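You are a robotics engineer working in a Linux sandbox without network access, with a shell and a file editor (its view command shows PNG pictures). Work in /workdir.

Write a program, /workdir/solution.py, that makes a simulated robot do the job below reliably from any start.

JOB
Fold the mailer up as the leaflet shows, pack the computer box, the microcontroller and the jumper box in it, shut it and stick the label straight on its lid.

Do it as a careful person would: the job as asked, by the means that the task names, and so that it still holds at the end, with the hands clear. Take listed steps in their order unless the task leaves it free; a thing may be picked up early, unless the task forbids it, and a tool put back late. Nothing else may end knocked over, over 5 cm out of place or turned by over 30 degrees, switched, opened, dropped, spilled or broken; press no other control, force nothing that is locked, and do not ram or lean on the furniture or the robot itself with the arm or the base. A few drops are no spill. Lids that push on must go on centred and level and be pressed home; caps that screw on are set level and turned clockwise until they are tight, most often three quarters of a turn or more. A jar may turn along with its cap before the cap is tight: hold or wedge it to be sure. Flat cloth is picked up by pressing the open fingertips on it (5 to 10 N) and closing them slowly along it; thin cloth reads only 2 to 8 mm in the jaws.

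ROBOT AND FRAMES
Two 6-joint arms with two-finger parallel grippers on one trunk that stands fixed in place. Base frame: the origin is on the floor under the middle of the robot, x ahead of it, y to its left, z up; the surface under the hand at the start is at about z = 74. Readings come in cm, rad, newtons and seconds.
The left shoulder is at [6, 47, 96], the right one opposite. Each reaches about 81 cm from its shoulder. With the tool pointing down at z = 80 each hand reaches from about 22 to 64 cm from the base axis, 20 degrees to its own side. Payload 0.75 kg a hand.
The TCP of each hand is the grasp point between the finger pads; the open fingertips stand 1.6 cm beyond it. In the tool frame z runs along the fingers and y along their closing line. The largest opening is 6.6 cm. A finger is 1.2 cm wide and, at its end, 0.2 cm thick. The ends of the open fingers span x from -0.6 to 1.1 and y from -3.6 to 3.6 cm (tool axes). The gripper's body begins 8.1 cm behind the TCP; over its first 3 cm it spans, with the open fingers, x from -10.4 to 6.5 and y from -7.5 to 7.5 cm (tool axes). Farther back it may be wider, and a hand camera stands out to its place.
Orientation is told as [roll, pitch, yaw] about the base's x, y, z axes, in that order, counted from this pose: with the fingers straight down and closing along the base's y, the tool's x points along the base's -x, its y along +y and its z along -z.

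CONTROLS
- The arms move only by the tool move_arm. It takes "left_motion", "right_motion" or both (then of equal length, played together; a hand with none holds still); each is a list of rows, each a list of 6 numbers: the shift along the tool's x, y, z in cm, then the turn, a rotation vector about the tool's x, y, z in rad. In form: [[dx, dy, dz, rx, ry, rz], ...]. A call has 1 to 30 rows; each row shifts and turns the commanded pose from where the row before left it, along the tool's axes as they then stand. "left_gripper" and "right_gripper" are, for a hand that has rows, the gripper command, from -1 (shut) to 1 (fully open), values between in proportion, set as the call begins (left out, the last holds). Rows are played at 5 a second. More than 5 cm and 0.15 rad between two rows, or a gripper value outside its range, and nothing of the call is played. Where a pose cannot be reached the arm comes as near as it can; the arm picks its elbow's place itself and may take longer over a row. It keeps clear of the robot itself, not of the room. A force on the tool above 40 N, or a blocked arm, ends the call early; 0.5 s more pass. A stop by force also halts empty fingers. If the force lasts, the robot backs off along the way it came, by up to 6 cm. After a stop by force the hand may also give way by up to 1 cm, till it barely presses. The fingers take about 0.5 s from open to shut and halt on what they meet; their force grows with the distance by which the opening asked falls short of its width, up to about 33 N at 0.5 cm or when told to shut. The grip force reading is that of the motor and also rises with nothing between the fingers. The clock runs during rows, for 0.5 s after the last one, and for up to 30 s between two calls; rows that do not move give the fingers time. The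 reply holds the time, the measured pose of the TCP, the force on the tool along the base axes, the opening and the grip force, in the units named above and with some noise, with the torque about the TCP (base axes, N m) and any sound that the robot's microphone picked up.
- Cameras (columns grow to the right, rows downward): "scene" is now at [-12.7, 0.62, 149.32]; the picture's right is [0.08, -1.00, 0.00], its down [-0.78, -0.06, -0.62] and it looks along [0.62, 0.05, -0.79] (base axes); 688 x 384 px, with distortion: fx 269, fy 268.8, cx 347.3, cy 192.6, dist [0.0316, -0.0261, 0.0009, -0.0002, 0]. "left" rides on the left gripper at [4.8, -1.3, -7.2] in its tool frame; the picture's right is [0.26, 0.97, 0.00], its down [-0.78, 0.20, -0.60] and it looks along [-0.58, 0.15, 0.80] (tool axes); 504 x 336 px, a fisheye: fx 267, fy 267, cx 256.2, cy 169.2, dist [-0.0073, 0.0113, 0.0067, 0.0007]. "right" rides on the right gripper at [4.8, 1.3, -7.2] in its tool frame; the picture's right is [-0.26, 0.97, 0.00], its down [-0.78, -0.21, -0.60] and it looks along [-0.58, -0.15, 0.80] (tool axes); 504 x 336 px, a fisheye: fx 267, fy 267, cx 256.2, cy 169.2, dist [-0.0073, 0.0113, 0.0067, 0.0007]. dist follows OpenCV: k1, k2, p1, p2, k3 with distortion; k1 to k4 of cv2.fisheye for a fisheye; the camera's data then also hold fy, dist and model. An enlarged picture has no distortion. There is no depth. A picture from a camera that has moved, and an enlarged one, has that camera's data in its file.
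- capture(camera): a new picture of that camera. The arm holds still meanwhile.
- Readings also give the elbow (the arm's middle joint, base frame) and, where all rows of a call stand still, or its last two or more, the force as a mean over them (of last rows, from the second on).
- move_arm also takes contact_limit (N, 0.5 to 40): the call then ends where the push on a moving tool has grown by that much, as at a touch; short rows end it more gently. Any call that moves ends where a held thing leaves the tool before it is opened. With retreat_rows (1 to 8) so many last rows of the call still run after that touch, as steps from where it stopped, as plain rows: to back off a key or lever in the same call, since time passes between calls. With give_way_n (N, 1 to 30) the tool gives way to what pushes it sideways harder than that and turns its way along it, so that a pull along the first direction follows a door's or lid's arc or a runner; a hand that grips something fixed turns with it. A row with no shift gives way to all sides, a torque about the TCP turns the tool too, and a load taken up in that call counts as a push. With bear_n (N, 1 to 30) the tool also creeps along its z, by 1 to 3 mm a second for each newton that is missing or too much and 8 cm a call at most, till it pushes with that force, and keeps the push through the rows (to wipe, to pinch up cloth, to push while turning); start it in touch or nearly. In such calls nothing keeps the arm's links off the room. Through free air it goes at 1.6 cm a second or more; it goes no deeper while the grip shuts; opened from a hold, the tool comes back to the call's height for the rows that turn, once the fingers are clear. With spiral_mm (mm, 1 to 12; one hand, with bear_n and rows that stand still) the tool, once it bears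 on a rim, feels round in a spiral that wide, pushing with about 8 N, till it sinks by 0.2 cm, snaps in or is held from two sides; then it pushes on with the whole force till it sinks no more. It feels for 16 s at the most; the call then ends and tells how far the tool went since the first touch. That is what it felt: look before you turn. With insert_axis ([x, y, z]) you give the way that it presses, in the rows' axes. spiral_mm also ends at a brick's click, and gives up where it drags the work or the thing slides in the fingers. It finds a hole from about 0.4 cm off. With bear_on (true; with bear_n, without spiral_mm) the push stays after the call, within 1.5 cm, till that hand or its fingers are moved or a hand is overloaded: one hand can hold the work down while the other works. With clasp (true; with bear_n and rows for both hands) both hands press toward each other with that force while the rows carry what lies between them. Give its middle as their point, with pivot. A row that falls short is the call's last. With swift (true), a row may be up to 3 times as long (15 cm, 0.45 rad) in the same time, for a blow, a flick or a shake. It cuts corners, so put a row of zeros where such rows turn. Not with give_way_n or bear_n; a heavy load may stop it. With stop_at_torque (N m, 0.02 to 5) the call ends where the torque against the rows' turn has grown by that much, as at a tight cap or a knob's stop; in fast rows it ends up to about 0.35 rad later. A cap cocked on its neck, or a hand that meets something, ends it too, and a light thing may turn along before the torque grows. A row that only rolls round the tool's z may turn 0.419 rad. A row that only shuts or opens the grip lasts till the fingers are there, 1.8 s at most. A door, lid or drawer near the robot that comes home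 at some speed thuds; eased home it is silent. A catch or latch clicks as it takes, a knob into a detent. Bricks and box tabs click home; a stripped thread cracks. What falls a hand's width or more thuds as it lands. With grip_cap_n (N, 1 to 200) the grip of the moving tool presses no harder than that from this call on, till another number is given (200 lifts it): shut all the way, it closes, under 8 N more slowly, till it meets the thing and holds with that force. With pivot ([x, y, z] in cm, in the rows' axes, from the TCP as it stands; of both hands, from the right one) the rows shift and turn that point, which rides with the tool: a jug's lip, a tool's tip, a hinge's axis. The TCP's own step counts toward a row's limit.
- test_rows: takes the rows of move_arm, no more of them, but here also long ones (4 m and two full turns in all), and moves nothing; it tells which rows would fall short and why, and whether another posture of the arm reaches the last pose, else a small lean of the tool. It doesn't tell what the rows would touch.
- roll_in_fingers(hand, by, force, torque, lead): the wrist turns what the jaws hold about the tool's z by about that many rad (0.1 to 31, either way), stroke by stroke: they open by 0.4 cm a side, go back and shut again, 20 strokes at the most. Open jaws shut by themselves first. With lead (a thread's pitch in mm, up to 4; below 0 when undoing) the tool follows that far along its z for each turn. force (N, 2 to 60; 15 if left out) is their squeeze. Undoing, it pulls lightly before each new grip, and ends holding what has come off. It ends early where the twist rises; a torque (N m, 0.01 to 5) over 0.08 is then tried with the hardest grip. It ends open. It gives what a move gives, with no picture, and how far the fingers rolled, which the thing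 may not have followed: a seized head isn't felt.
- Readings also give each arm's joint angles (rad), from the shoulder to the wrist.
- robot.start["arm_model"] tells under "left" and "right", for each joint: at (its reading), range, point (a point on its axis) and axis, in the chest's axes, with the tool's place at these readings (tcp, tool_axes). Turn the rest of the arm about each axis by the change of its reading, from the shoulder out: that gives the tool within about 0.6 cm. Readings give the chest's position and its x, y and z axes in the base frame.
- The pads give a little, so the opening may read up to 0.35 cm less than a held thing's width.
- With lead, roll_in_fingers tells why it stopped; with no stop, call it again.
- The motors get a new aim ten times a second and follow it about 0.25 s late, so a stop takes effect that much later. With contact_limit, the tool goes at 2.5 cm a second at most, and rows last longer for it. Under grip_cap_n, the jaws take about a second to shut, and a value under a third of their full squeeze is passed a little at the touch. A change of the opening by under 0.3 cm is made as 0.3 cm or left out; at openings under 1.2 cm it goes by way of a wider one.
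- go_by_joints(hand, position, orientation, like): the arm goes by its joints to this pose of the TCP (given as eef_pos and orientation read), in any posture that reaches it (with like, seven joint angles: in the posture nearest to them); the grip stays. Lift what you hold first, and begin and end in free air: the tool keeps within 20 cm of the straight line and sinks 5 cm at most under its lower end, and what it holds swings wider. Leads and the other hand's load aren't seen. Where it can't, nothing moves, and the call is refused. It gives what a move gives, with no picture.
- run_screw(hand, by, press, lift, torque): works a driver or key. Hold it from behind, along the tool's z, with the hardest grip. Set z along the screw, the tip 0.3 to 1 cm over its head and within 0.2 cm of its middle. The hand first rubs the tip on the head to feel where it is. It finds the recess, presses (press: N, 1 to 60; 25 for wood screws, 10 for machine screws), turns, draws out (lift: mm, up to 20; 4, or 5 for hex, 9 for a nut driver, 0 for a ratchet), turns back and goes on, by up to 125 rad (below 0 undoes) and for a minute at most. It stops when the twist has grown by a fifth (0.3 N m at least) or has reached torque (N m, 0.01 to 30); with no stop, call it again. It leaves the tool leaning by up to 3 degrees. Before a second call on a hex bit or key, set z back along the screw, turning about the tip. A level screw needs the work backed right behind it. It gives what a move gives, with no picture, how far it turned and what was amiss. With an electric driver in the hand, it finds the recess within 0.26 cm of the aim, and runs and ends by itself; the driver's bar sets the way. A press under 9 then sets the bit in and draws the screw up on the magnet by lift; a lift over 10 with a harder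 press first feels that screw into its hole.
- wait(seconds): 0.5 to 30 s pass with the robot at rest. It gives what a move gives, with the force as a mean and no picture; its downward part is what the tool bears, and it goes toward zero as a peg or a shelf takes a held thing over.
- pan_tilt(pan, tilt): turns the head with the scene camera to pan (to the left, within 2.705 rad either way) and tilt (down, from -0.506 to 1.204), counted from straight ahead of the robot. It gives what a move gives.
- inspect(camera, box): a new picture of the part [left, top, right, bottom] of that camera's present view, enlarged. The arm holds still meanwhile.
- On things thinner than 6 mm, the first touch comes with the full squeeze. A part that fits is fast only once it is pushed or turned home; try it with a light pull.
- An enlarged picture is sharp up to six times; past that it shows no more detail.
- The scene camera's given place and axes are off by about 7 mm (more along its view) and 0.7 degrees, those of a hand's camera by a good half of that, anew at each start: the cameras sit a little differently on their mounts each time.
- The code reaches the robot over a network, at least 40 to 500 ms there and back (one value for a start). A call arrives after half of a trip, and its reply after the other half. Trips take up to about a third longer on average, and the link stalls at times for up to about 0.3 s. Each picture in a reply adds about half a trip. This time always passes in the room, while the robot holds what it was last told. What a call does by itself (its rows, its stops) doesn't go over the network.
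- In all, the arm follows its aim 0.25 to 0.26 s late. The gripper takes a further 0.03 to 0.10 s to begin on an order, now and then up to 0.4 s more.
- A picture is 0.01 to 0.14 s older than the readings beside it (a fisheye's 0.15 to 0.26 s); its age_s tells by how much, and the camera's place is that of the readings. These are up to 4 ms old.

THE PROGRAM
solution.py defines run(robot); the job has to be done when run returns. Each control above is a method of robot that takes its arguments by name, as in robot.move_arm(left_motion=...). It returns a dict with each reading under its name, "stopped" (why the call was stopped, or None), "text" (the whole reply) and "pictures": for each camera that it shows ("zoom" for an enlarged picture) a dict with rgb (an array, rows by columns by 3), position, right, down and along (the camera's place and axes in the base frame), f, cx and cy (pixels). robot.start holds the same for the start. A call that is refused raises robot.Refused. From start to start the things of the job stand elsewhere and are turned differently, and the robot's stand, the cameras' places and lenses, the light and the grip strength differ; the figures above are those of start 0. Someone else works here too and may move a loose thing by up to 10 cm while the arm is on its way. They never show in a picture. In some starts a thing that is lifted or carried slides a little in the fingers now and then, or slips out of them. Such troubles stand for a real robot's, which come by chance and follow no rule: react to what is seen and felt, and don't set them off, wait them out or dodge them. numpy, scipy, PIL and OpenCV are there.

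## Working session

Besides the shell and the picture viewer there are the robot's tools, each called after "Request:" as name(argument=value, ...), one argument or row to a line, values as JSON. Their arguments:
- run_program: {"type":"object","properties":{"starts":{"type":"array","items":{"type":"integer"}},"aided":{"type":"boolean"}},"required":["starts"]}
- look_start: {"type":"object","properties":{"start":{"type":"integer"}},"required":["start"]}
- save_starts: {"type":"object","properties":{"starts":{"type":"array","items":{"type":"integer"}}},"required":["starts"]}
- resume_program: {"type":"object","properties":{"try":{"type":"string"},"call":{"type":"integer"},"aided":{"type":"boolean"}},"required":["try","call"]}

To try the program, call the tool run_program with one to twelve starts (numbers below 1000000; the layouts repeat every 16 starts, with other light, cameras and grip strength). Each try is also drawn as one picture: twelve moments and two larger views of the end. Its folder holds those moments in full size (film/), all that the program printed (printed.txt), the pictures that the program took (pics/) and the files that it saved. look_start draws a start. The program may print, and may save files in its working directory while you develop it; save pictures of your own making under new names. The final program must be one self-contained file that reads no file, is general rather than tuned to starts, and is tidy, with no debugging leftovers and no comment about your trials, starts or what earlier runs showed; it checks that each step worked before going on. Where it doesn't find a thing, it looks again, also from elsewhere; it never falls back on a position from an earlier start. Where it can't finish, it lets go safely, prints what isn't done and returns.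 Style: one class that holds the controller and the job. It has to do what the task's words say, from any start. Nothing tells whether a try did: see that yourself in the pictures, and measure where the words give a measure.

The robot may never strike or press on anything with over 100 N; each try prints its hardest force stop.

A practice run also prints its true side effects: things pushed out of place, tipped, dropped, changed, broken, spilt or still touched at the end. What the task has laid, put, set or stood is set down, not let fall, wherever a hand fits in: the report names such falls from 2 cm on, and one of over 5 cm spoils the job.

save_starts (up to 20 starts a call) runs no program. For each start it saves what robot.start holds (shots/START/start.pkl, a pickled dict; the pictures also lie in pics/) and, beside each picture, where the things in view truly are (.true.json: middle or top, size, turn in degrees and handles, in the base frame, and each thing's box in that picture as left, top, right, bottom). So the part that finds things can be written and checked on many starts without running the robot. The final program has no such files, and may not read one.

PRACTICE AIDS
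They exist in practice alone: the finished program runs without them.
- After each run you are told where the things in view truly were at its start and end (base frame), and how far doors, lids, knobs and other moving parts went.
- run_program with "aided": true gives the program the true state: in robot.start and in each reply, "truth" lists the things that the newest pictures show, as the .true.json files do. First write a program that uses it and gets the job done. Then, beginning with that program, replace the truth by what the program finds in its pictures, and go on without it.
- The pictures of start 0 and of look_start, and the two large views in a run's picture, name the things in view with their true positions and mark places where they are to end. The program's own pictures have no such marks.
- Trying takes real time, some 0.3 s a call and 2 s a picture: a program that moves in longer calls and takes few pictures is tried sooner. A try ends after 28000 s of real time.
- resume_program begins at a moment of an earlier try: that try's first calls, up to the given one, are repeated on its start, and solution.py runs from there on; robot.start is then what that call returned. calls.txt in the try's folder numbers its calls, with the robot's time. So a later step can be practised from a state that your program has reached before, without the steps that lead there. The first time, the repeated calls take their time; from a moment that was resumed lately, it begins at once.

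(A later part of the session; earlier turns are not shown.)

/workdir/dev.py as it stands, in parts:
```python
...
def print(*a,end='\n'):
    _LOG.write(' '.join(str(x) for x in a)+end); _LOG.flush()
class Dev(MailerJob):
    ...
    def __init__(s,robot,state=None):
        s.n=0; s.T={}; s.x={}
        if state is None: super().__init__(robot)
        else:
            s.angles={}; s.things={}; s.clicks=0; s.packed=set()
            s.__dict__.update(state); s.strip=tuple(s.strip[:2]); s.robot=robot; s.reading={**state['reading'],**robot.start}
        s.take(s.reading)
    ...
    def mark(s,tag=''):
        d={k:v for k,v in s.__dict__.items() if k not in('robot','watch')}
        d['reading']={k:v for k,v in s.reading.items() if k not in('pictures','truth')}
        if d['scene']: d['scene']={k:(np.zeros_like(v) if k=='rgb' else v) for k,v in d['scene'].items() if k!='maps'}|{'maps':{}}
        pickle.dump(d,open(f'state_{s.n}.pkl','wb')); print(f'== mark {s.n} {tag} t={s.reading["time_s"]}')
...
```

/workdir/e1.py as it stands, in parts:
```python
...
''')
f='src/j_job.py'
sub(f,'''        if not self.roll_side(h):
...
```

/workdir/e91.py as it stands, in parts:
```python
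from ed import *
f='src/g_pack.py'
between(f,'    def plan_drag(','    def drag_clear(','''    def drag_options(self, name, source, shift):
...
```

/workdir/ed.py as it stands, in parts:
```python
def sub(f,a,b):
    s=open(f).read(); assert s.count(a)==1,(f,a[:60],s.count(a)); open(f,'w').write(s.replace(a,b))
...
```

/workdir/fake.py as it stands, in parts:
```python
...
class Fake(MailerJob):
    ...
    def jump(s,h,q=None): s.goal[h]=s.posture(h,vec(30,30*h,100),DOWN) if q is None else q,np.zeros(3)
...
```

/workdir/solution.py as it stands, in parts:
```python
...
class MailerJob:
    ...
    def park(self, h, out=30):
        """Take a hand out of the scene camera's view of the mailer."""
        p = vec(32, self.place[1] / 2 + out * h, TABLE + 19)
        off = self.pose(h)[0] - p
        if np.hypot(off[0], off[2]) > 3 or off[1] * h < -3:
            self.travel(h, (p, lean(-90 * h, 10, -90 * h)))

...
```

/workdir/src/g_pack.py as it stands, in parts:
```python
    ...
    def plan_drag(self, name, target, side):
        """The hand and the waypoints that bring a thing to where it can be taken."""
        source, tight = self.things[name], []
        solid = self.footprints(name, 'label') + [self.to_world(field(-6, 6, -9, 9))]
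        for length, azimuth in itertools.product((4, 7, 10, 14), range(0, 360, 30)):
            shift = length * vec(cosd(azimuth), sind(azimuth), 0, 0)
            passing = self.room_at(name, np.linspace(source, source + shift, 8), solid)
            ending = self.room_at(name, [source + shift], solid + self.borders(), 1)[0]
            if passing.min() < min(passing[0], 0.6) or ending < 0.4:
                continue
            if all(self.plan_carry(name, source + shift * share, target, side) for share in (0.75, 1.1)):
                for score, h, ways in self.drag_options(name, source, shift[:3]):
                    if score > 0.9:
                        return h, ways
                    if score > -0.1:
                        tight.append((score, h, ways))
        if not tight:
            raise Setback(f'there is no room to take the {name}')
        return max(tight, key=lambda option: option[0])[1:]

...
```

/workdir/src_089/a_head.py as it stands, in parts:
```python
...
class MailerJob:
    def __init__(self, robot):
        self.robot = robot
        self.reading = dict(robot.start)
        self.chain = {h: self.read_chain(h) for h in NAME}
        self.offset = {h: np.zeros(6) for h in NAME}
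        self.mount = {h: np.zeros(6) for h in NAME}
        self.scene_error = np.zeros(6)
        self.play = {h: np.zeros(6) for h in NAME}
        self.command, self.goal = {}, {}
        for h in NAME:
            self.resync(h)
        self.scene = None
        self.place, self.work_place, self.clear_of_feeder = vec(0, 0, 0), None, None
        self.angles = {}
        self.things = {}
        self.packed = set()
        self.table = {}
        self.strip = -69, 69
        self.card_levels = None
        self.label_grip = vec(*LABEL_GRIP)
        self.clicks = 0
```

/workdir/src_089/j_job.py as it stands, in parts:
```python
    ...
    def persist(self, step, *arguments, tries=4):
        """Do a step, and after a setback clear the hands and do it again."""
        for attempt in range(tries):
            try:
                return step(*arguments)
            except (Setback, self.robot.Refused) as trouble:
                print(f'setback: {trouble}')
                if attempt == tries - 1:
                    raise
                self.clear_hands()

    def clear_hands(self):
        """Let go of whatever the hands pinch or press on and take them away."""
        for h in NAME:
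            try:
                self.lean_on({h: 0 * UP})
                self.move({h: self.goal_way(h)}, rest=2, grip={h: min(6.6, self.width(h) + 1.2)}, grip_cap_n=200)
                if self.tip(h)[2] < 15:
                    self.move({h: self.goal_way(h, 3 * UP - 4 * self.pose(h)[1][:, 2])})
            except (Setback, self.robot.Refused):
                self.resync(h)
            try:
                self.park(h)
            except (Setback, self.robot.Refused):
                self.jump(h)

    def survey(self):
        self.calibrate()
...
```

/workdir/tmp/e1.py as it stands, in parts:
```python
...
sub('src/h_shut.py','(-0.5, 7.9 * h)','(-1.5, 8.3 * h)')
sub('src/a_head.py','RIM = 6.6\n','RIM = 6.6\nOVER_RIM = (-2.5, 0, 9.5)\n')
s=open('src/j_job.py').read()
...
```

```bash
cd /workdir && cat src/f_fold.py src/h_shut.py; cat build.py
```

```text
    # ---- folding ----

    def prise(self, h, x, edge, length, top, steps):
        """Lift a flat flap by the friction of one fingertip against its cut edge. Returns the table's height as felt."""
        out, by, R = vec(0, h, 0), vec(0.35, 3.45 * h, 1.5), lean(-90 * h, 8, -90 * h)
        rim = vec(x, edge * h, 0)
        self.travel(h, self.way(rim + 1.2 * out + 3 * UP, R, by=by), 6.6)
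        self.move({h: [self.way(rim + 0.8 * out + 0.5 * UP, R, by=by), self.way(rim + 0.8 * out, R, -3 * UP, by)]}, speed=5, rest=1)
        table = float(np.clip(self.tip(h, by)[2], -0.4, 0.5))

        def at(angle, squeeze=0, down=0, gap=0):
            spoke = cosd(angle) * out + sind(angle) * UP
            return self.way(rim - length * out + (length + gap) * spoke + table * UP, R, -squeeze * spoke - down * UP, by)

        self.move({h: [at(0, *forces) for forces in ((4, 3), (6, 3), (8, 4), (10, 5), (10, 4), (10, 3), (10, 3))]}, speed=4)
        self.move({h: [at(a, np.interp(a, [30, top], [10, 6])) for a in np.linspace(0, top, steps)]}, speed=5)
        self.move({h: [at(top), at(top, gap=2)]}, speed=10)
        return table

    def lift_ear(self, end):
        """Bend a left ear up a little, so that a finger gets under it."""
        self.pin(RIGHT, [((8 if end == BACK else -6, -3), lean(90, tilt, 90)) for tilt in (25, 15, 35, 45)], 0.5, 17)
        self.lean_on({RIGHT: vec(0, 3, -17)})
        table = self.prise(LEFT, 8.3 if end == BACK else -7.6, 13.65, 5.15, 55, 17)
        self.angles['ear', end, LEFT] = 25
        self.unpin(RIGHT)
        return table

    def raise_wall(self, end, table):
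        """Take an end wall by its left ear and bend it so far over that it springs back to upright.

        Returns False, with nothing bent, if the fingers miss the ear."""
        if end == BACK:
            self.pin(RIGHT, [((x, -5), lean(azimuth, 41, 180)) for x in (-2.5, -1.7) for azimuth in (77, 84, 91, 98)], 4.5, 16)
            keys = [(0, 48, -9), (30, 42, 6), (55, 30, 20), (75, 10, 28), (88, -8, 30), (112, -25, 30), (150, -30, 30)]
        else:
            self.pin(RIGHT, [((2.6, y), lean(0, 14, 180)) for y in (-4.5, -7, -9.5, -12)], 5, 16)
            keys = [(0, 48, -15), (30, 48, 5), (55, 34, 28), (75, 14, 42), (88, -4, 45), (100, -8, 45), (124, -24, 42), (150, -32, 40)]
        keys = np.array(keys, float).T

        def at(wall, along=0, inward=0):
            ear, slant = np.interp(wall, keys[0], keys[1]), np.interp(wall, keys[0], keys[2])
            R = about('y', -end * wall) @ about('x', ear) @ about('z', -end * slant) @ lean(-90, 90, -90)
            point = folded(('ear', end, LEFT), (10.3 * end, 9.9, CARD / 2), {('wall', end): wall, ('ear', end, LEFT): ear})
            push = along * vec(-end * sind(wall), 0, cosd(wall)) - inward * vec(end * cosd(wall), 0, sind(wall))
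            return self.way(point + table * UP, R, push, vec(0.35, 0, 1.5))

        def under(y, z, width=4.4):
            R = about('x', keys[1, 0]) @ about('z', -end * keys[2, 0]) @ lean(-90, 90, -90)
            return self.way((10.1 * end, y, table + z), R, by=vec(0.35, width / 2, 1.5))

        self.travel(LEFT, under(15.2, 3.5), 4.4, bend=-end)
        self.move({LEFT: [under(14.6, 0.75), under(12, 0.75), under(9.9, 0.8)]}, speed=5)
        self.move({LEFT: under(9.7, 1.0, 2.2)}, speed=4, grip={LEFT: 2.2})
        self.move({LEFT: at(0)}, speed=2, rest=2, grip={LEFT: 0}, grip_cap_n=25)
        if self.width(LEFT) < 0.08:
            self.move({LEFT: [under(11, 1.5), under(15.2, 3.5)]}, grip={LEFT: 4.4}, grip_cap_n=200)
            self.unpin(RIGHT)
            return False
        self.move({LEFT: [at(*step) for step in ((10, 1), (20, 2), (30, 2.3), (42, 2.6), (55, 3), (65, 3.3, 1), (75, 3.6, 2),
                                                 (82, 3.9, 3), (88, 4.1, 4), (100, 4.7, 7), (110, 5.3, 10))]}, speed=4, rest=1)
        self.unpin(RIGHT, (0, -13, 4))
        self.move({LEFT: [at(124, 6.5, 8.5), at(135, 8.5, 8), at(148, 11, 7)]}, speed=4, rest=1)
        self.call('wait', seconds=15)
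        self.move({LEFT: [at(*step) for step in ((135, 4.5, 6), (124, 3, 6), (112, 2.2, 6), (100, 1.2, 5), (88, 0.3, 2), (86,))]}, speed=8)
        self.move({LEFT: at(86)}, grip={LEFT: 3}, rest=1, grip_cap_n=200)
        self.move({LEFT: self.goal_way(LEFT, -7 * at(86)[1][:, 2])})
        self.angles.update({('wall', end): 86, ('ear', end, LEFT): 0})
        return True

    def hold_floor(self, h, brace=False):
        """Hold the mailer down by its floor. To brace, the hand also keeps both end walls from leaning inward."""
        x, width = (-1.3, 4.4) if brace else (-2, 0)
        spots = [(4.7, 0), (4.4, 10)] if self.is_locked(h) else [(5.8, 8), (5.8, 18)]
        self.pin(h, [((x, y * h), lean(-90 * h, tilt, 180)) for y, tilt in spots], width, 14, entry=OVER_RIM)

    def draw_ear(self, h):
        """Reach over a back ear's upper edge and draw the ear out from under the lid's wing."""
        panel = 'ear', BACK, h
        first, (azimuth, tilt, roll) = self.angles.get(panel, 0), (-65, 55, -25) if h == LEFT else (35, 50, -15)

        def at(angle, gap=0.3, height=4.2, force=0):
            point, deeper = (folded(panel, (5.67 + height, 12.2 * h, z), {**self.angles, panel: angle}) for z in (-gap, 1 - gap))
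            return self.way(point, lean(azimuth, tilt - np.interp(angle, [40, 100], [0, 6]), roll), force * (deeper - point))

        self.travel(h, at(first, -2.5, 9), 0)
        self.move({h: [at(first, 0.6, 6.7), at(first, 1.3)]}, speed=5)
        self.move({h: [at(angle, 0.3, 4.2 + angle / 200, angle / 70) for angle in np.linspace(first, 102, 9)]}, speed=5, rest=8)
        self.move({h: [at(75, 0.5, 4.8), at(60, 0.8, 5), at(60, 0.8, 9)]})
        self.angles[panel] = 48

    def fold_ear(self, h, end):
        """Push an ear in, so far that it springs back to square."""
        panel, by = ('ear', end, h), vec(-0.15 if end == BACK else 0.9, 0, 1.6)
        first = min(self.angles.get(panel, 0) - 5, 45)

        def at(angle, force=1, reach=3.7, gap=0.2):
            early = np.interp(angle, [0, 80] if end == FRONT else [45, 110], [1, 0])

            def point(gap, angle):
                return folded(panel, (end * (7.8 + 1.7 * early), (8.5 + reach) * h, -gap), {**self.angles, panel: angle})

            lead = angle + np.interp(angle, [90, 140], [0, 25])
            push = force * np.interp(angle, [0, 60, 125, 146], [0, 1.2, 2, 4.5]) * (point(0, lead) - point(1, lead))
            if end == FRONT:
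                return self.way(point(gap + 0.8 * early, angle), lean(azimuth, 50 - 42 * early, -90 * h), push, by)
            return self.way(point(gap, angle), lean(azimuth, np.interp(angle, [100, 135], [44, 49]), -90 * h), push, by)

        for azimuth in (-90 * h, -84 * h, -78 * h):
            if (h, end) != (RIGHT, BACK) or self.clearance(h, [at(first, 0, 3.7, 1.3), at(80, 0, 4, 1.5), at(80, 0, 4.5, 3)]) > 1.3:
                break
        entry = at(first, 0, 3.7, 2.0 if end == FRONT else 1.3)
        self.travel(h, (entry[0] + (4 * UP if end == FRONT else -4.5 * entry[1][:, 2]), entry[1]), 0)
        self.move({h: entry})
        self.move({h: [at(angle) for angle in np.linspace(first, 146, 11)]}, speed=6, rest=1)
        self.call('wait', seconds=10)
        self.move({h: [at(angle, 0) for angle in (120, 95, 80)] + [at(80, 0, 4.5, 3)]}, speed=10)
        self.angles[panel] = 90

    def raise_side(self, h):
        """Get a finger under a side panel and stand its outer wall up."""
        table = self.prise(h, 0, 21.95, 6.5, 58, 17)
        self.angles.update({('top', h): 8, ('inner', h): 20})
        by, R = vec(0.35, 3.4 * h, 1.5), lean(-90 * h, 50, -90 * h)

        def at(outer, tilt, force=2.2, gap=0.1, along=1.4):
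            angles = {('outer', h): outer, ('top', h): 7, ('inner', h): 30}
            return self.way(folded(('inner', h), (0, (15.83 + along) * h, -gap), angles), lean(-90 * h, tilt, -90 * h),
                            force * vec(0, -h * sind(outer + 15), cosd(outer + 15)), by)

        self.travel(h, self.way((0, 24 * h, 4.5), R, by=by), 6.6)
        self.move({h: [self.way((0, y * h, table + z), R, by=by) for y, z in ((23.4, 1.6), (22.3, 0.65), (17.4, 0.65))]}, speed=6)
        self.move({h: [at(*step) for step in ((5, 50), (15, 48), (30, 42), (45, 34), (60, 26), (75, 18), (88, 12))]}, speed=5, rest=1)
        self.move({h: [at(70, 18, 0), at(50, 22, 0, 0.3), at(35, 22, 0, 0.6), at(35, 22, 0, 1.5, 8)]}, speed=9)
        self.angles['outer', h] = 40

    def wall_point(self, end, angle, height, y, gap):
        return folded(('wall', end), (end * (5.67 + height), y, CARD / 2 - gap), {('wall', end): angle})

    def right_wall(self, h, end, top):
        """Push an end wall upright again, which its ear has levered outward."""
        def front(angle, height=5.0, force=0):
            return self.way(self.wall_point(FRONT, angle, height, 6.3 * h, 0.9), lean(-90 * h, 16, -90 * h), (force, 0, 0))

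        def back(angle, y=10.5, gap=0.75):
            return self.way(self.wall_point(BACK, angle, 11.3, y * h, gap), lean(-90 * h, 55, -90 * h))

        first = min(self.angles['wall', end], 78)
        if end == FRONT:
            self.travel(h, front(first - 16, 9.5), 0)
            self.move({h: front(first - 16, 6)})
            self.move({h: [front(first), front(top - 4, force=2)]}, speed=5, rest=4)
            self.move({h: [front(68, 6), front(68, 10)]})
        else:
            self.travel(h, back(first - 7, 16, 1.5), 0)
            self.move({h: back(first - 7, 10.5, 1.5)})
            self.move({h: [back(first + 5), back(88), back(top)]}, speed=6, rest=4)
            self.move({h: [back(85), back(74), back(74, 17)]})
        self.angles['wall', end] = 85

    def roll_side(self, h):
        """Roll a raised side over the ears, pinch it flat and press its tabs into the slots.

        The crease of the wall's top has to give before that of the inner wall, so the finger pushes close to it."""
        x, clicks, presses = -1, self.clicks, 0

        def at(outer, top, inner, along=0.9, force=0, tilt=None, twist=0, width=3.2, gap=0.1, inward=0):
            tilt = tilt or 42 + outer / 5
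            angles = {('outer', h): outer, ('top', h): top, ('inner', h): inner}
            point, deeper = (folded(('inner', h), (x, (15.83 + along) * h, z), angles) for z in (-gap, 1 - gap))
            normal = (deeper - point) * [1, (deeper - point)[1] * h < 0, 1]
            return self.way(point, lean(-90 * h, tilt, -90 * h) @ about('y', twist), force * normal - vec(0, h * inward, 0),
                            vec(0.35, -h * width / 2, 1.5))

        def astride(z, force=0):
            return self.way((x, 8.5 * h, z), lean(-90 * h, 0, -90 * h) @ about('y', -25), -force * UP, vec(0.35, 0, 1.5))

        def crest(z, force):
            return self.way((x, 7.4 * h, z), lean(-90 * h, 60, -90 * h), (0, -2.5 * h, -force), vec(0.35, -1.6 * h, 1.5))

        self.travel(h, at(40, 6, 22, 6, gap=4), 3.2)
        self.move({h: at(40, 6, 22, gap=1.5)})
        self.move({h: [at(48, 6, 22, force=1), at(62, 7, 23, force=1.5), at(76, 8, 24, force=2), at(90, 10, 26, force=3)]}, speed=5, rest=1)
        self.move({h: [at(90, 18, 32, force=7), at(90, 32, 38, force=11)]}, speed=1.5, rest=1)
        self.move({h: at(90, 50, 45, force=13, inward=1)}, speed=1.5, rest=1)
        self.move({h: crest(6.3, 19)}, speed=1.5, rest=3)
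        self.call('wait', seconds=5)
        self.move({h: crest(7.3, 0)}, speed=4)
        widths = [4.8, 5.0, 5.0, 4.5, 3.7]
        ways = [at(90, 55, 48, 3, 0, 35, -12, 4.8, 0.3, 2), at(90, 62, 55, 3.7, 3, 29, -15, 5.0, 0, 2),
                at(90, 72, 60, 4.6, 3, 21, -21, 5.0, 0, 2), at(90, 80, 66, 5.3, 3, 11, -25, 4.5, 0, 2), astride(1.7, -1)]
        for q, way, width in zip(self.past_straight_wrist(h, ways), ways, widths):
            self.glide(h, q, way[2], grip={h: width}, grip_cap_n=12)
        for _ in range(15):
            self.set_grip(h, 0, 12)
            self.set_grip(h, 0, rows=3)
            if self.width(h) < 1.15:
                self.move({h: [astride(1.7, 12), astride(1.5, 17)]}, speed=1, rest=3)
                self.move({h: astride(1.7)})
                presses += 1
                if self.clicks - clicks >= 2 or presses == 6:
                    break
            self.set_grip(h, self.width(h) + 0.7, rows=2)
            self.move({h: astride(1.7, -1)})
        self.set_grip(h, 2.5, rows=3)
        self.move({h: astride(8.5)})
        self.angles.update({('outer', h): 90, ('top', h): 90, ('inner', h): 90, ('wall', BACK): 88, ('wall', FRONT): 88})

    def seat_side(self, h):
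        """Press the top of a locked side wall level."""
        def at(z, force=0):
            return self.way((-1, 8.2 * h, z), lean(-90 * h, 0, -90 * h) @ about('y', -25), -force * UP, vec(0.35, 0, 1.6))

        self.move({h: at(8.5)}, grip={h: 0}, rest=2)
        self.move({h: [at(7.3), at(6.9, 3), at(6.8, 14)]}, speed=3, rest=2)
        self.move({h: [at(6.9), at(9)]})

    # ---- shutting ----

    def hold_goods(self, h):
        """Hold the packed mailer down through the box that lies on top."""
        x, y, z, _ = SLOTS['jumper box']
        options = [((x - 2.2, y), about('x', -h * out) @ lean(0, 10, 180)) for out in (0, 6, 12, 20, 28)]
        self.pin(h, options, 0, 16, z + SIZES['jumper box'][2], (-0.5, 0, 6.5), 0.3)

    def hold_wall(self, h):
        """Hold the mailer down from outside the lid's way, with the flat of a finger on a side wall."""
        for y in (8.25, 7.75, 7.3):
            self.pin(h, [((-0.5, y * h), lean(-90 * h, 68, roll * h)) for roll in (-90, 90)], 0, 10, RIM)
            if self.tip(h)[2] > RIM - 0.8:
                return
            self.unpin(h, (0, 1.5 * h, 6))
        raise Setback('the finger missed the side wall')

    def crease_tuck(self):
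        """Take the tuck from the side and bend it over, no farther than it has to go later: its spring holds the lid.

        A lid that has been down before is first bent back, so that it stands upright again."""
        def at(tuck, lid=0, inset=0):
            point = folded('tuck', (27.2, 5.4 + inset, CARD / 2), {**self.angles, 'lid': lid, 'tuck': tuck})
            return self.way(point, about('y', -tuck - lid) @ lean(-90, np.interp(lid, [0, 55], [62, 88]), 180), by=vec(0.35, 0, 1.5))

        first = tuck, lid = self.angles.get('tuck', 0), self.angles.get('lid', 0)
        self.travel(LEFT, at(*first, 5), 4 + lid / 40)
        self.move({LEFT: at(*first)}, speed=7)
        self.move({LEFT: at(*first)}, rest=4, grip={LEFT: 0}, grip_cap_n=25)
        if self.width(LEFT) < 0.08:
            self.move({LEFT: [at(*first), at(*first), at(*first, 6)]}, grip={LEFT: 4}, grip_cap_n=200)
            raise Setback('the tuck is not in the hand')
        if lid:
            self.move({LEFT: [at(tuck, angle) for angle in np.linspace(lid, -0.8 * lid, 9)]}, speed=8)
            self.call('wait', seconds=15)
            self.move({LEFT: at(tuck, -0.4 * lid)})
        self.move({LEFT: [at(angle) for angle in np.linspace(tuck, 100, 9)]}, rest=2)
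        self.move({LEFT: [at(angle) for angle in (85, 68, 50)]})
        self.move({LEFT: at(50)}, rest=1, grip={LEFT: 2.5}, grip_cap_n=200)
        self.move({LEFT: at(50, 0, 6)}, speed=10)
        self.angles.update({'lid': 0, 'tuck': 48})

    def fold_wing(self, h):
        """Push a wing in, so far that it springs back to square."""
        panel = 'wing', h
        first = min(self.angles.get(panel, 0), 30)

        def at(angle, force=1, gap=0.2, reach=4.0):
            def point(gap, angle):
                return folded(panel, (16.6, (7.64 + reach) * h, -gap), {**self.angles, panel: angle})

            lead = angle + np.interp(angle, [90, 140], [0, 22])
            push = force * np.interp(angle, [0, 20, 60, 125, 158], [0, 2, 2.5, 3, 6]) * (point(0, lead) - point(1, lead))
            return self.way(point(gap, angle), lean(-90 * h, np.interp(angle, [0, 100], [45, 68]), -90 * h), push, vec(-0.15, 0, 1.6))

        self.travel(h, at(first, 0, 3, 9), 0)
        self.move({h: at(first, 0, 3)})
        self.move({h: [at(angle) for angle in np.linspace(first, 158, 12)]}, speed=6, rest=1)
        self.call('wait', seconds=10)
        self.move({h: [at(angle, 0) for angle in (125, 100, 80)] + [at(80, 0, 4)]}, speed=10)
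        self.angles[panel] = 90

    def shut_lid(self):
        """With one finger on the tuck and one on the lid, lead the tuck in behind the front wall, then press the lid down."""
        def face(panel, x, lid, tuck):
            angles = {**self.angles, 'lid': lid, 'tuck': tuck}
            point, deeper = (folded(panel, (x, 0, z), angles) for z in (0, 1))
            return point, deeper - point

        def axes(lid, tilt):
            return about('x', np.interp(lid, [0, 62], [-42, -12])) @ lean(0, tilt, 90)

        def on_tuck(lid, tuck, tilt, width, along=4.0, gap=0):
            point, inward = face('tuck', 23 + along, lid, tuck)
            push = (tuck - 50) / 19 * inward + np.interp(lid, [12, 30], [0, 1.8]) * face('lid', 20, lid, tuck)[1]
            return self.way(point - gap * inward, axes(lid, tilt), push, vec(0.7, -width / 2 - 0.05, 1.6))

        def on_lid(lid, tilt, along, force=2, gap=0):
            point, inward = face('lid', 11.97 + along, lid, 90)
            return self.way(point - gap * inward, axes(lid, tilt), force * inward, vec(0.7, 2.45, 1.6))

        first = self.angles.get('lid', 0)
        if first < 65:
            self.travel(LEFT, on_tuck(first, 50, -7, 6, gap=3), 6)
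            self.move({LEFT: on_tuck(first, 50, -7, 6, gap=1)})
            self.move({LEFT: [on_tuck(max(first, lid), *step, 6) for lid, *step in ((0, 55, -8), (5, 75, -12), (12, 95, -10))]}, speed=4)
            self.move({LEFT: on_tuck(max(first, 14), 97, -8, 4.7)}, grip={LEFT: 4.7}, speed=2, rest=1)
            self.move({LEFT: [on_tuck(*step, 4.7) for step in ((20, 100, -3), (30, 104, 5), (48, 110, 17))]}, speed=4)
            self.move({LEFT: [on_tuck(*step, 4.7) for step in ((55, 112, 22), (62, 113, 26))]}, speed=3)
            self.move({LEFT: on_tuck(71, 110, 26, 4.7, 3.8)}, speed=3)
            self.move({LEFT: [on_lid(74, 18, 8.2), on_lid(77, 10, 9.3)]}, speed=3)
        else:
            self.travel(LEFT, on_lid(first, 10, 9.3, 0, 3), 4.7)
        self.move({LEFT: [on_lid(84, 8, 9.3), on_lid(90, 8, 9.3, 4), on_lid(92, 8, 9.3, 7)]}, speed=3, rest=1)
        short = self.pose(LEFT)[0][2] - on_lid(92, 8, 9.3)[0][2] + 0.3
        if short > 0.1:
            self.move({LEFT: on_lid(92, 8, 9.3, 7 + 9 * min(short, 1))}, rest=2)
        self.lean_on({RIGHT: 0 * UP})
        self.move({RIGHT: self.goal_way(RIGHT, 0.3 * UP - 5 * self.pose(RIGHT)[1][:, 2])}, speed=5)
        self.call('wait', seconds=15)
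        self.move({LEFT: [on_lid(90, 8, 9.3, 0), on_lid(90, 8, 9.3, 0, 5)]}, speed=6)
        self.angles.update({'lid': 90, 'tuck': 90})

    def see_lid(self):
        """Tell from the side how far the lid is down; from the head it looks the same shut and ajar."""
        self.travel(LEFT, self.way((0, 20, 11), lean(-90, 28, 0)), 6.6)
        cam = self.hand_view(LEFT)
        tint, lit = self.tint(cam, 'card')

        def brown(points):
            return sample(tint * lit, project(cam, self.to_world(points)))

        table, card = (np.median(brown([(x, y, z) for x in range(-4, 5)])) for y, z in ((13, 0), (3, RIM)))
        rim = [(x, y, 0) for x in (21.5, 22.3) for y in np.linspace(-7, -3, 6)]
        raised = [lid for lid in (80, 68, 56) if np.mean(brown(folded('lid', rim, {**self.angles, 'lid': lid})) > 0.3 * table + 0.7 * card) > 0.7]
        if self.angles['lid'] > 45:
            self.angles['lid'] = min(self.angles['lid'], min(raised) - 5) if 80 in raised else 90
        self.angles['tuck'] = 90 if self.angles['lid'] >= 65 else 38
import sys,glob,base64,zlib
src=''.join(open(f).read() for f in sorted(glob.glob('src/[a-y]_*.py')))
if sys.argv[1:2]==['final']:
    open('solution.py','w').write(src+open('src/z_run.py').read()); sys.exit()
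sts=[]
for t,n in zip(sys.argv[1::2],sys.argv[2::2]):
    import pickle
    n,_,m=n.partition(':'); st=pickle.load(open(f'runs/{t}/state_{n}.pkl','rb')); st['x']['tag']=f'{t} {m or n}'; st['x']['stale']=bool(m)
    if m: st['n']=int(m); st['reading']['time_s']=[float(l.split()[1]) for l in open(f'runs/{t}/calls.txt') if l.split()[0]==m][0]
    b=base64.b64encode(zlib.compress(pickle.dumps(st))).decode()
    sts.append(f'pickle.loads(__import__("zlib").decompress(__import__("base64").b64decode("{b}")))')
s=src+open('dev.py').read()+'\nSTATES=['+','.join(sts)+''']
def start(robot):
    if not STATES: return Dev(robot)
    key=lambda s: abs(s['reading']['time_s']-robot.start['time_s'])+0.01*np.abs(np.array(s['reading']['left_eef_pos'])-robot.start['left_eef_pos']).sum()
    c=Dev(robot,min(STATES,key=key))
    if c.x['stale']:
        for h in NAME: c.jump(h,c.joints(h))
    return c
'''+open('exp.py').read()
compile(s,'solution.py','exec'); open('solution.py','w').write(s)
```

```bash
cd /workdir && cat > e92.py <<'E'
from ed import *
sub('src/g_pack.py','if score > -0.1:','if score > -0.5:')
f='src/j_job.py'
sub('src/a_head.py',"        self.robot = robot\n","        self.robot = robot\n        self.troubles = Setback, robot.Refused, ValueError\n")
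s=open(f).read().replace('except (Setback, self.robot.Refused) as trouble:','except self.troubles as trouble:').replace('except (Setback, self.robot.Refused):','except self.troubles:'); open(f,'w').write(s)
sub(f,'''            try:
                self.park(h)
            except self.troubles:
                self.jump(h)
''','''            for withdraw in (self.park, self.jump):
                try:
                    withdraw(h)
                    break
                except self.troubles as trouble:
                    print(f'setback: {trouble}')
''')
sub(f,"Do a step, and after a setback clear the hands and do it again.","Do a step; after a setback, a refused call or a fit that fails, clear the hands and do it again.")
sub('dev.py',"if k not in('robot','watch')}","if k not in('robot','watch','troubles')}")
sub('dev.py',"s.robot=robot; s.reading={**state","s.robot=robot; s.troubles=Setback,robot.Refused; s.reading={**state")
E
python3 e92.py && python3 build.py final && awk 'length>125{print FILENAME":"FNR": "length}' src/*.py | wc -l;  awk 'length>128{print FILENAME":"FNR": "$0}' src/*.py; python3 -m pyflakes solution.py 2>&1 | head; cat fake.py | head -40
```

```text
45
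src/b_arm.py:153:         return self.run_paths({h: [(q, np.zeros(3)) for q in path[1:] + path[-1:] * rest] for h, path in paths.items()}, **options)
src/b_room.py:72:         """Joint angles to pass on a clear way to the target. With a load, or as the wrist bends through, the card gets more room."""
src/b_room.py:142:         index = self.choose(h, [[self.way((*point, height + up), R) for up in (-2.5, 5)] for point, R in options], width, margin)
src/c_see.py:83:         """Fit the values of which `shape` makes convex parts to where a colour ends; also tells the share of outline that agrees."""
src/c_see.py:192:                 fit = least_squares(lambda c: np.r_[self.outline_misses(shifted(cam, c), self.place, matches), c[:3] / 2, c[3:] * 7],
src/c_see.py:193:                                     change, loss='cauchy', f_scale=max(0.7, reach / 5), x_scale=[1, 1, 1, .03, .03, .03], max_nfev=8)
src/d_survey.py:46:         for outline in [self.to_world(np.c_[OUTLINE, 0 * OUTLINE[:, 0]])] + [corners(*thing)[:4] for thing in self.things.items()]:
src/d_survey.py:127:         vote, place, angles = cv2.resize(vote, None, fx=0.25, fy=0.25, interpolation=cv2.INTER_AREA), self.place, dict(self.angles)
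src/e_place.py:8:         self.work_place = vec(np.interp(x, [42, 47], [33.4, 34.2]), max(min(self.clear_of_feeder, self.strip[1] - 25.3), -6), -6)
src/e_place.py:54:         """Where to put one of the goods, or None: best where it is easy to take again. The jumper box also makes way for the computer box."""
src/e_place.py:64:         """Slide the mailer to the work place, one hand pressing on each of its sides; the one that goes farther presses harder."""
src/e_place.py:81:         self.move({h: [at(h, holds[h], start, *step) for step in ((1, 0), (0, 3), (0, force[h]))] for h in NAME}, speed=5, rest=1)
src/e_place.py:102:         h = max(NAME, key=lambda h: min(self.clearance(h, [at(h, start, 5), at(h, start), at(h, end)]), 1.5) + h * start[1] / 100)
src/f_fold.py:9:         self.move({h: [self.way(rim + 0.8 * out + 0.5 * UP, R, by=by), self.way(rim + 0.8 * out, R, -3 * UP, by)]}, speed=5, rest=1)
src/f_fold.py:39:             keys = [(0, 48, -15), (30, 48, 5), (55, 34, 28), (75, 14, 42), (88, -4, 45), (100, -8, 45), (124, -24, 42), (150, -32, 40)]
src/f_fold.py:66:         self.move({LEFT: [at(*step) for step in ((135, 4.5, 6), (124, 3, 6), (112, 2.2, 6), (100, 1.2, 5), (88, 0.3, 2), (86,))]}, speed=8)
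src/f_fold.py:84:             point, deeper = (folded(panel, (5.67 + height, 12.2 * h, z), {**self.angles, panel: angle}) for z in (-gap, 1 - gap))
src/f_fold.py:111:             if (h, end) != (RIGHT, BACK) or self.clearance(h, [at(first, 0, 3.7, 1.3), at(80, 0, 4, 1.5), at(80, 0, 4.5, 3)]) > 1.3:
src/f_fold.py:133:         self.move({h: [self.way((0, y * h, table + z), R, by=by) for y, z in ((23.4, 1.6), (22.3, 0.65), (17.4, 0.65))]}, speed=6)
src/f_fold.py:134:         self.move({h: [at(*step) for step in ((5, 50), (15, 48), (30, 42), (45, 34), (60, 26), (75, 18), (88, 12))]}, speed=5, rest=1)
src/f_fold.py:184:         self.move({h: [at(48, 6, 22, force=1), at(62, 7, 23, force=1.5), at(76, 8, 24, force=2), at(90, 10, 26, force=3)]}, speed=5, rest=1)
src/g_pack.py:12:         return (np.mgrid[-1:1:5j, -1:1:3j, 0:2:2j].reshape(3, -1).T * SIZES[name] / 2 - GRIP_HEIGHT * UP) @ lean(0, tilt, 180) + TIP
src/g_pack.py:33:         """Bring an open hand over a thing, anew where its camera shows the thing elsewhere. Returns the plan and the thing's pose."""
src/h_shut.py:25:             return self.way(point, about('y', -tuck - lid) @ lean(-90, np.interp(lid, [0, 55], [62, 88]), 180), by=vec(0.35, 0, 1.5))
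src/h_shut.py:55:             return self.way(point(gap, angle), lean(-90 * h, np.interp(angle, [0, 100], [45, 68]), -90 * h), push, vec(-0.15, 0, 1.6))
src/h_shut.py:87:             self.move({LEFT: [on_tuck(max(first, lid), *step, 6) for lid, *step in ((0, 55, -8), (5, 75, -12), (12, 95, -10))]}, speed=4)
src/h_shut.py:116:         raised = [lid for lid in (80, 68, 56) if np.mean(brown(folded('lid', rim, {**self.angles, 'lid': lid})) > 0.3 * table + 0.7 * card) > 0.7]
src/j_job.py:165:                     ('folding the ears in', self.turn_ears_in), ('raising the side', self.stand_side), ('locking the side', self.lock_side))],
python3.13: No module named pyflakes
# offline dry run: ideal arms, reports tight spots
from load import *
class Fake(MailerJob):
    lim=0.8; card=False; quiet=False
    def __init__(s,run='062_start3',n=294):
        s.__dict__.update(pickle.load(open(f'/workdir/runs/{run}/state_{n}.pkl','rb'))); s.w={1:0,-1:0}; s.strip=(-69,69); s.label_grip=vec(*LABEL_GRIP); s.n=0; s.rows=0; s.notes=[]; s.held=0.3
        s.reading['stopped']=None
    def joints(s,h): return s.goal[h][0]
    def width(s,h): return s.w[h]
    def force(s,h): return -s.goal[h][1]
    def anchor(s,h): pass
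    def call(s,control,**k): s.n+=1; return {}
    def where(s):
        f=sys._getframe(); out=[]
        while f:
            if f.f_code.co_name not in('where','call','move','run_paths','swing','run','<module>','lean_on','glide') and f.f_locals.get('self') is s: out.append(f'{f.f_code.co_name}:{f.f_lineno}')
            f=f.f_back
        return '<'.join(out[:2])
    def run_paths(s,paths,grip=None,carrying=False,**o):
        w=s.where()
        for h,g in (grip or {}).items(): s.w[h]=g or (s.held if 'grip_cap_n' in o else 0)
        if 'roll_side' in w and o.get('grip_cap_n')==200: s.clicks+=2
        for h,path in paths.items():
            s.n+=1+len(path)//31; s.rows+=len(path); card=s.card or w.startswith('travel')
            sol=s.solids(h); N=['deck','table']+list(s.things)+['mat','cells','case','frames']+list(map(str,PANELS))+['hand']*12; P=s.hand_points(s.w[h]); G=[]
            Q=np.array([s.goal[h][0]]+[q for q,_ in path]); jump=np.abs(np.diff(Q,axis=0)).max()
            for q,push in path[::2]+path[-1:]:
                g=s.gaps(h,q,P,sol); p,R,_,_=s.forward(h,q); p2,R2=s.order(h,q,push); qq=s.inverse(h,p2,R2,q)
                if qq is None: s.notes.append(f'{w} h{h} command out of reach')
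                else: g[0]=s.gaps(h,qq,P,[c[:1] for c in sol])[0]-1.2
                g[1]+=1.6
                if not w.startswith('travel'): g[6+len(s.things):6+len(s.things)+len(PANELS)]=s.gaps(h,q,P[P[:,2]<-5],sol)[6+len(s.things):6+len(s.things)+len(PANELS)] if s.card else 9
                G.append(g)
            g=np.min(G,0); bad=[(N[i],round(float(g[i]),1)) for i in np.argsort(g)[:3] if g[i]<s.lim and not(N[i] in ITEMS and g[i]>-1.0 and ('carry' in w or 'pin' in w))]
            if bad or jump>0.35: s.notes.append(f'{w} h{h} {bad}'+(f' jump {jump:.2f}' if jump>0.35 else ''))
            s.goal[h]=path[-1]
        return True
    def jump(s,h,q=None): s.goal[h]=s.posture(h,vec(30,30*h,100),DOWN) if q is None else q,np.zeros(3)
    def report(s,tag=''):
        print(f'-- {tag} calls {s.n} rows {s.rows}',*dict.fromkeys(s.notes),sep='\n   '); s.notes=[]
```

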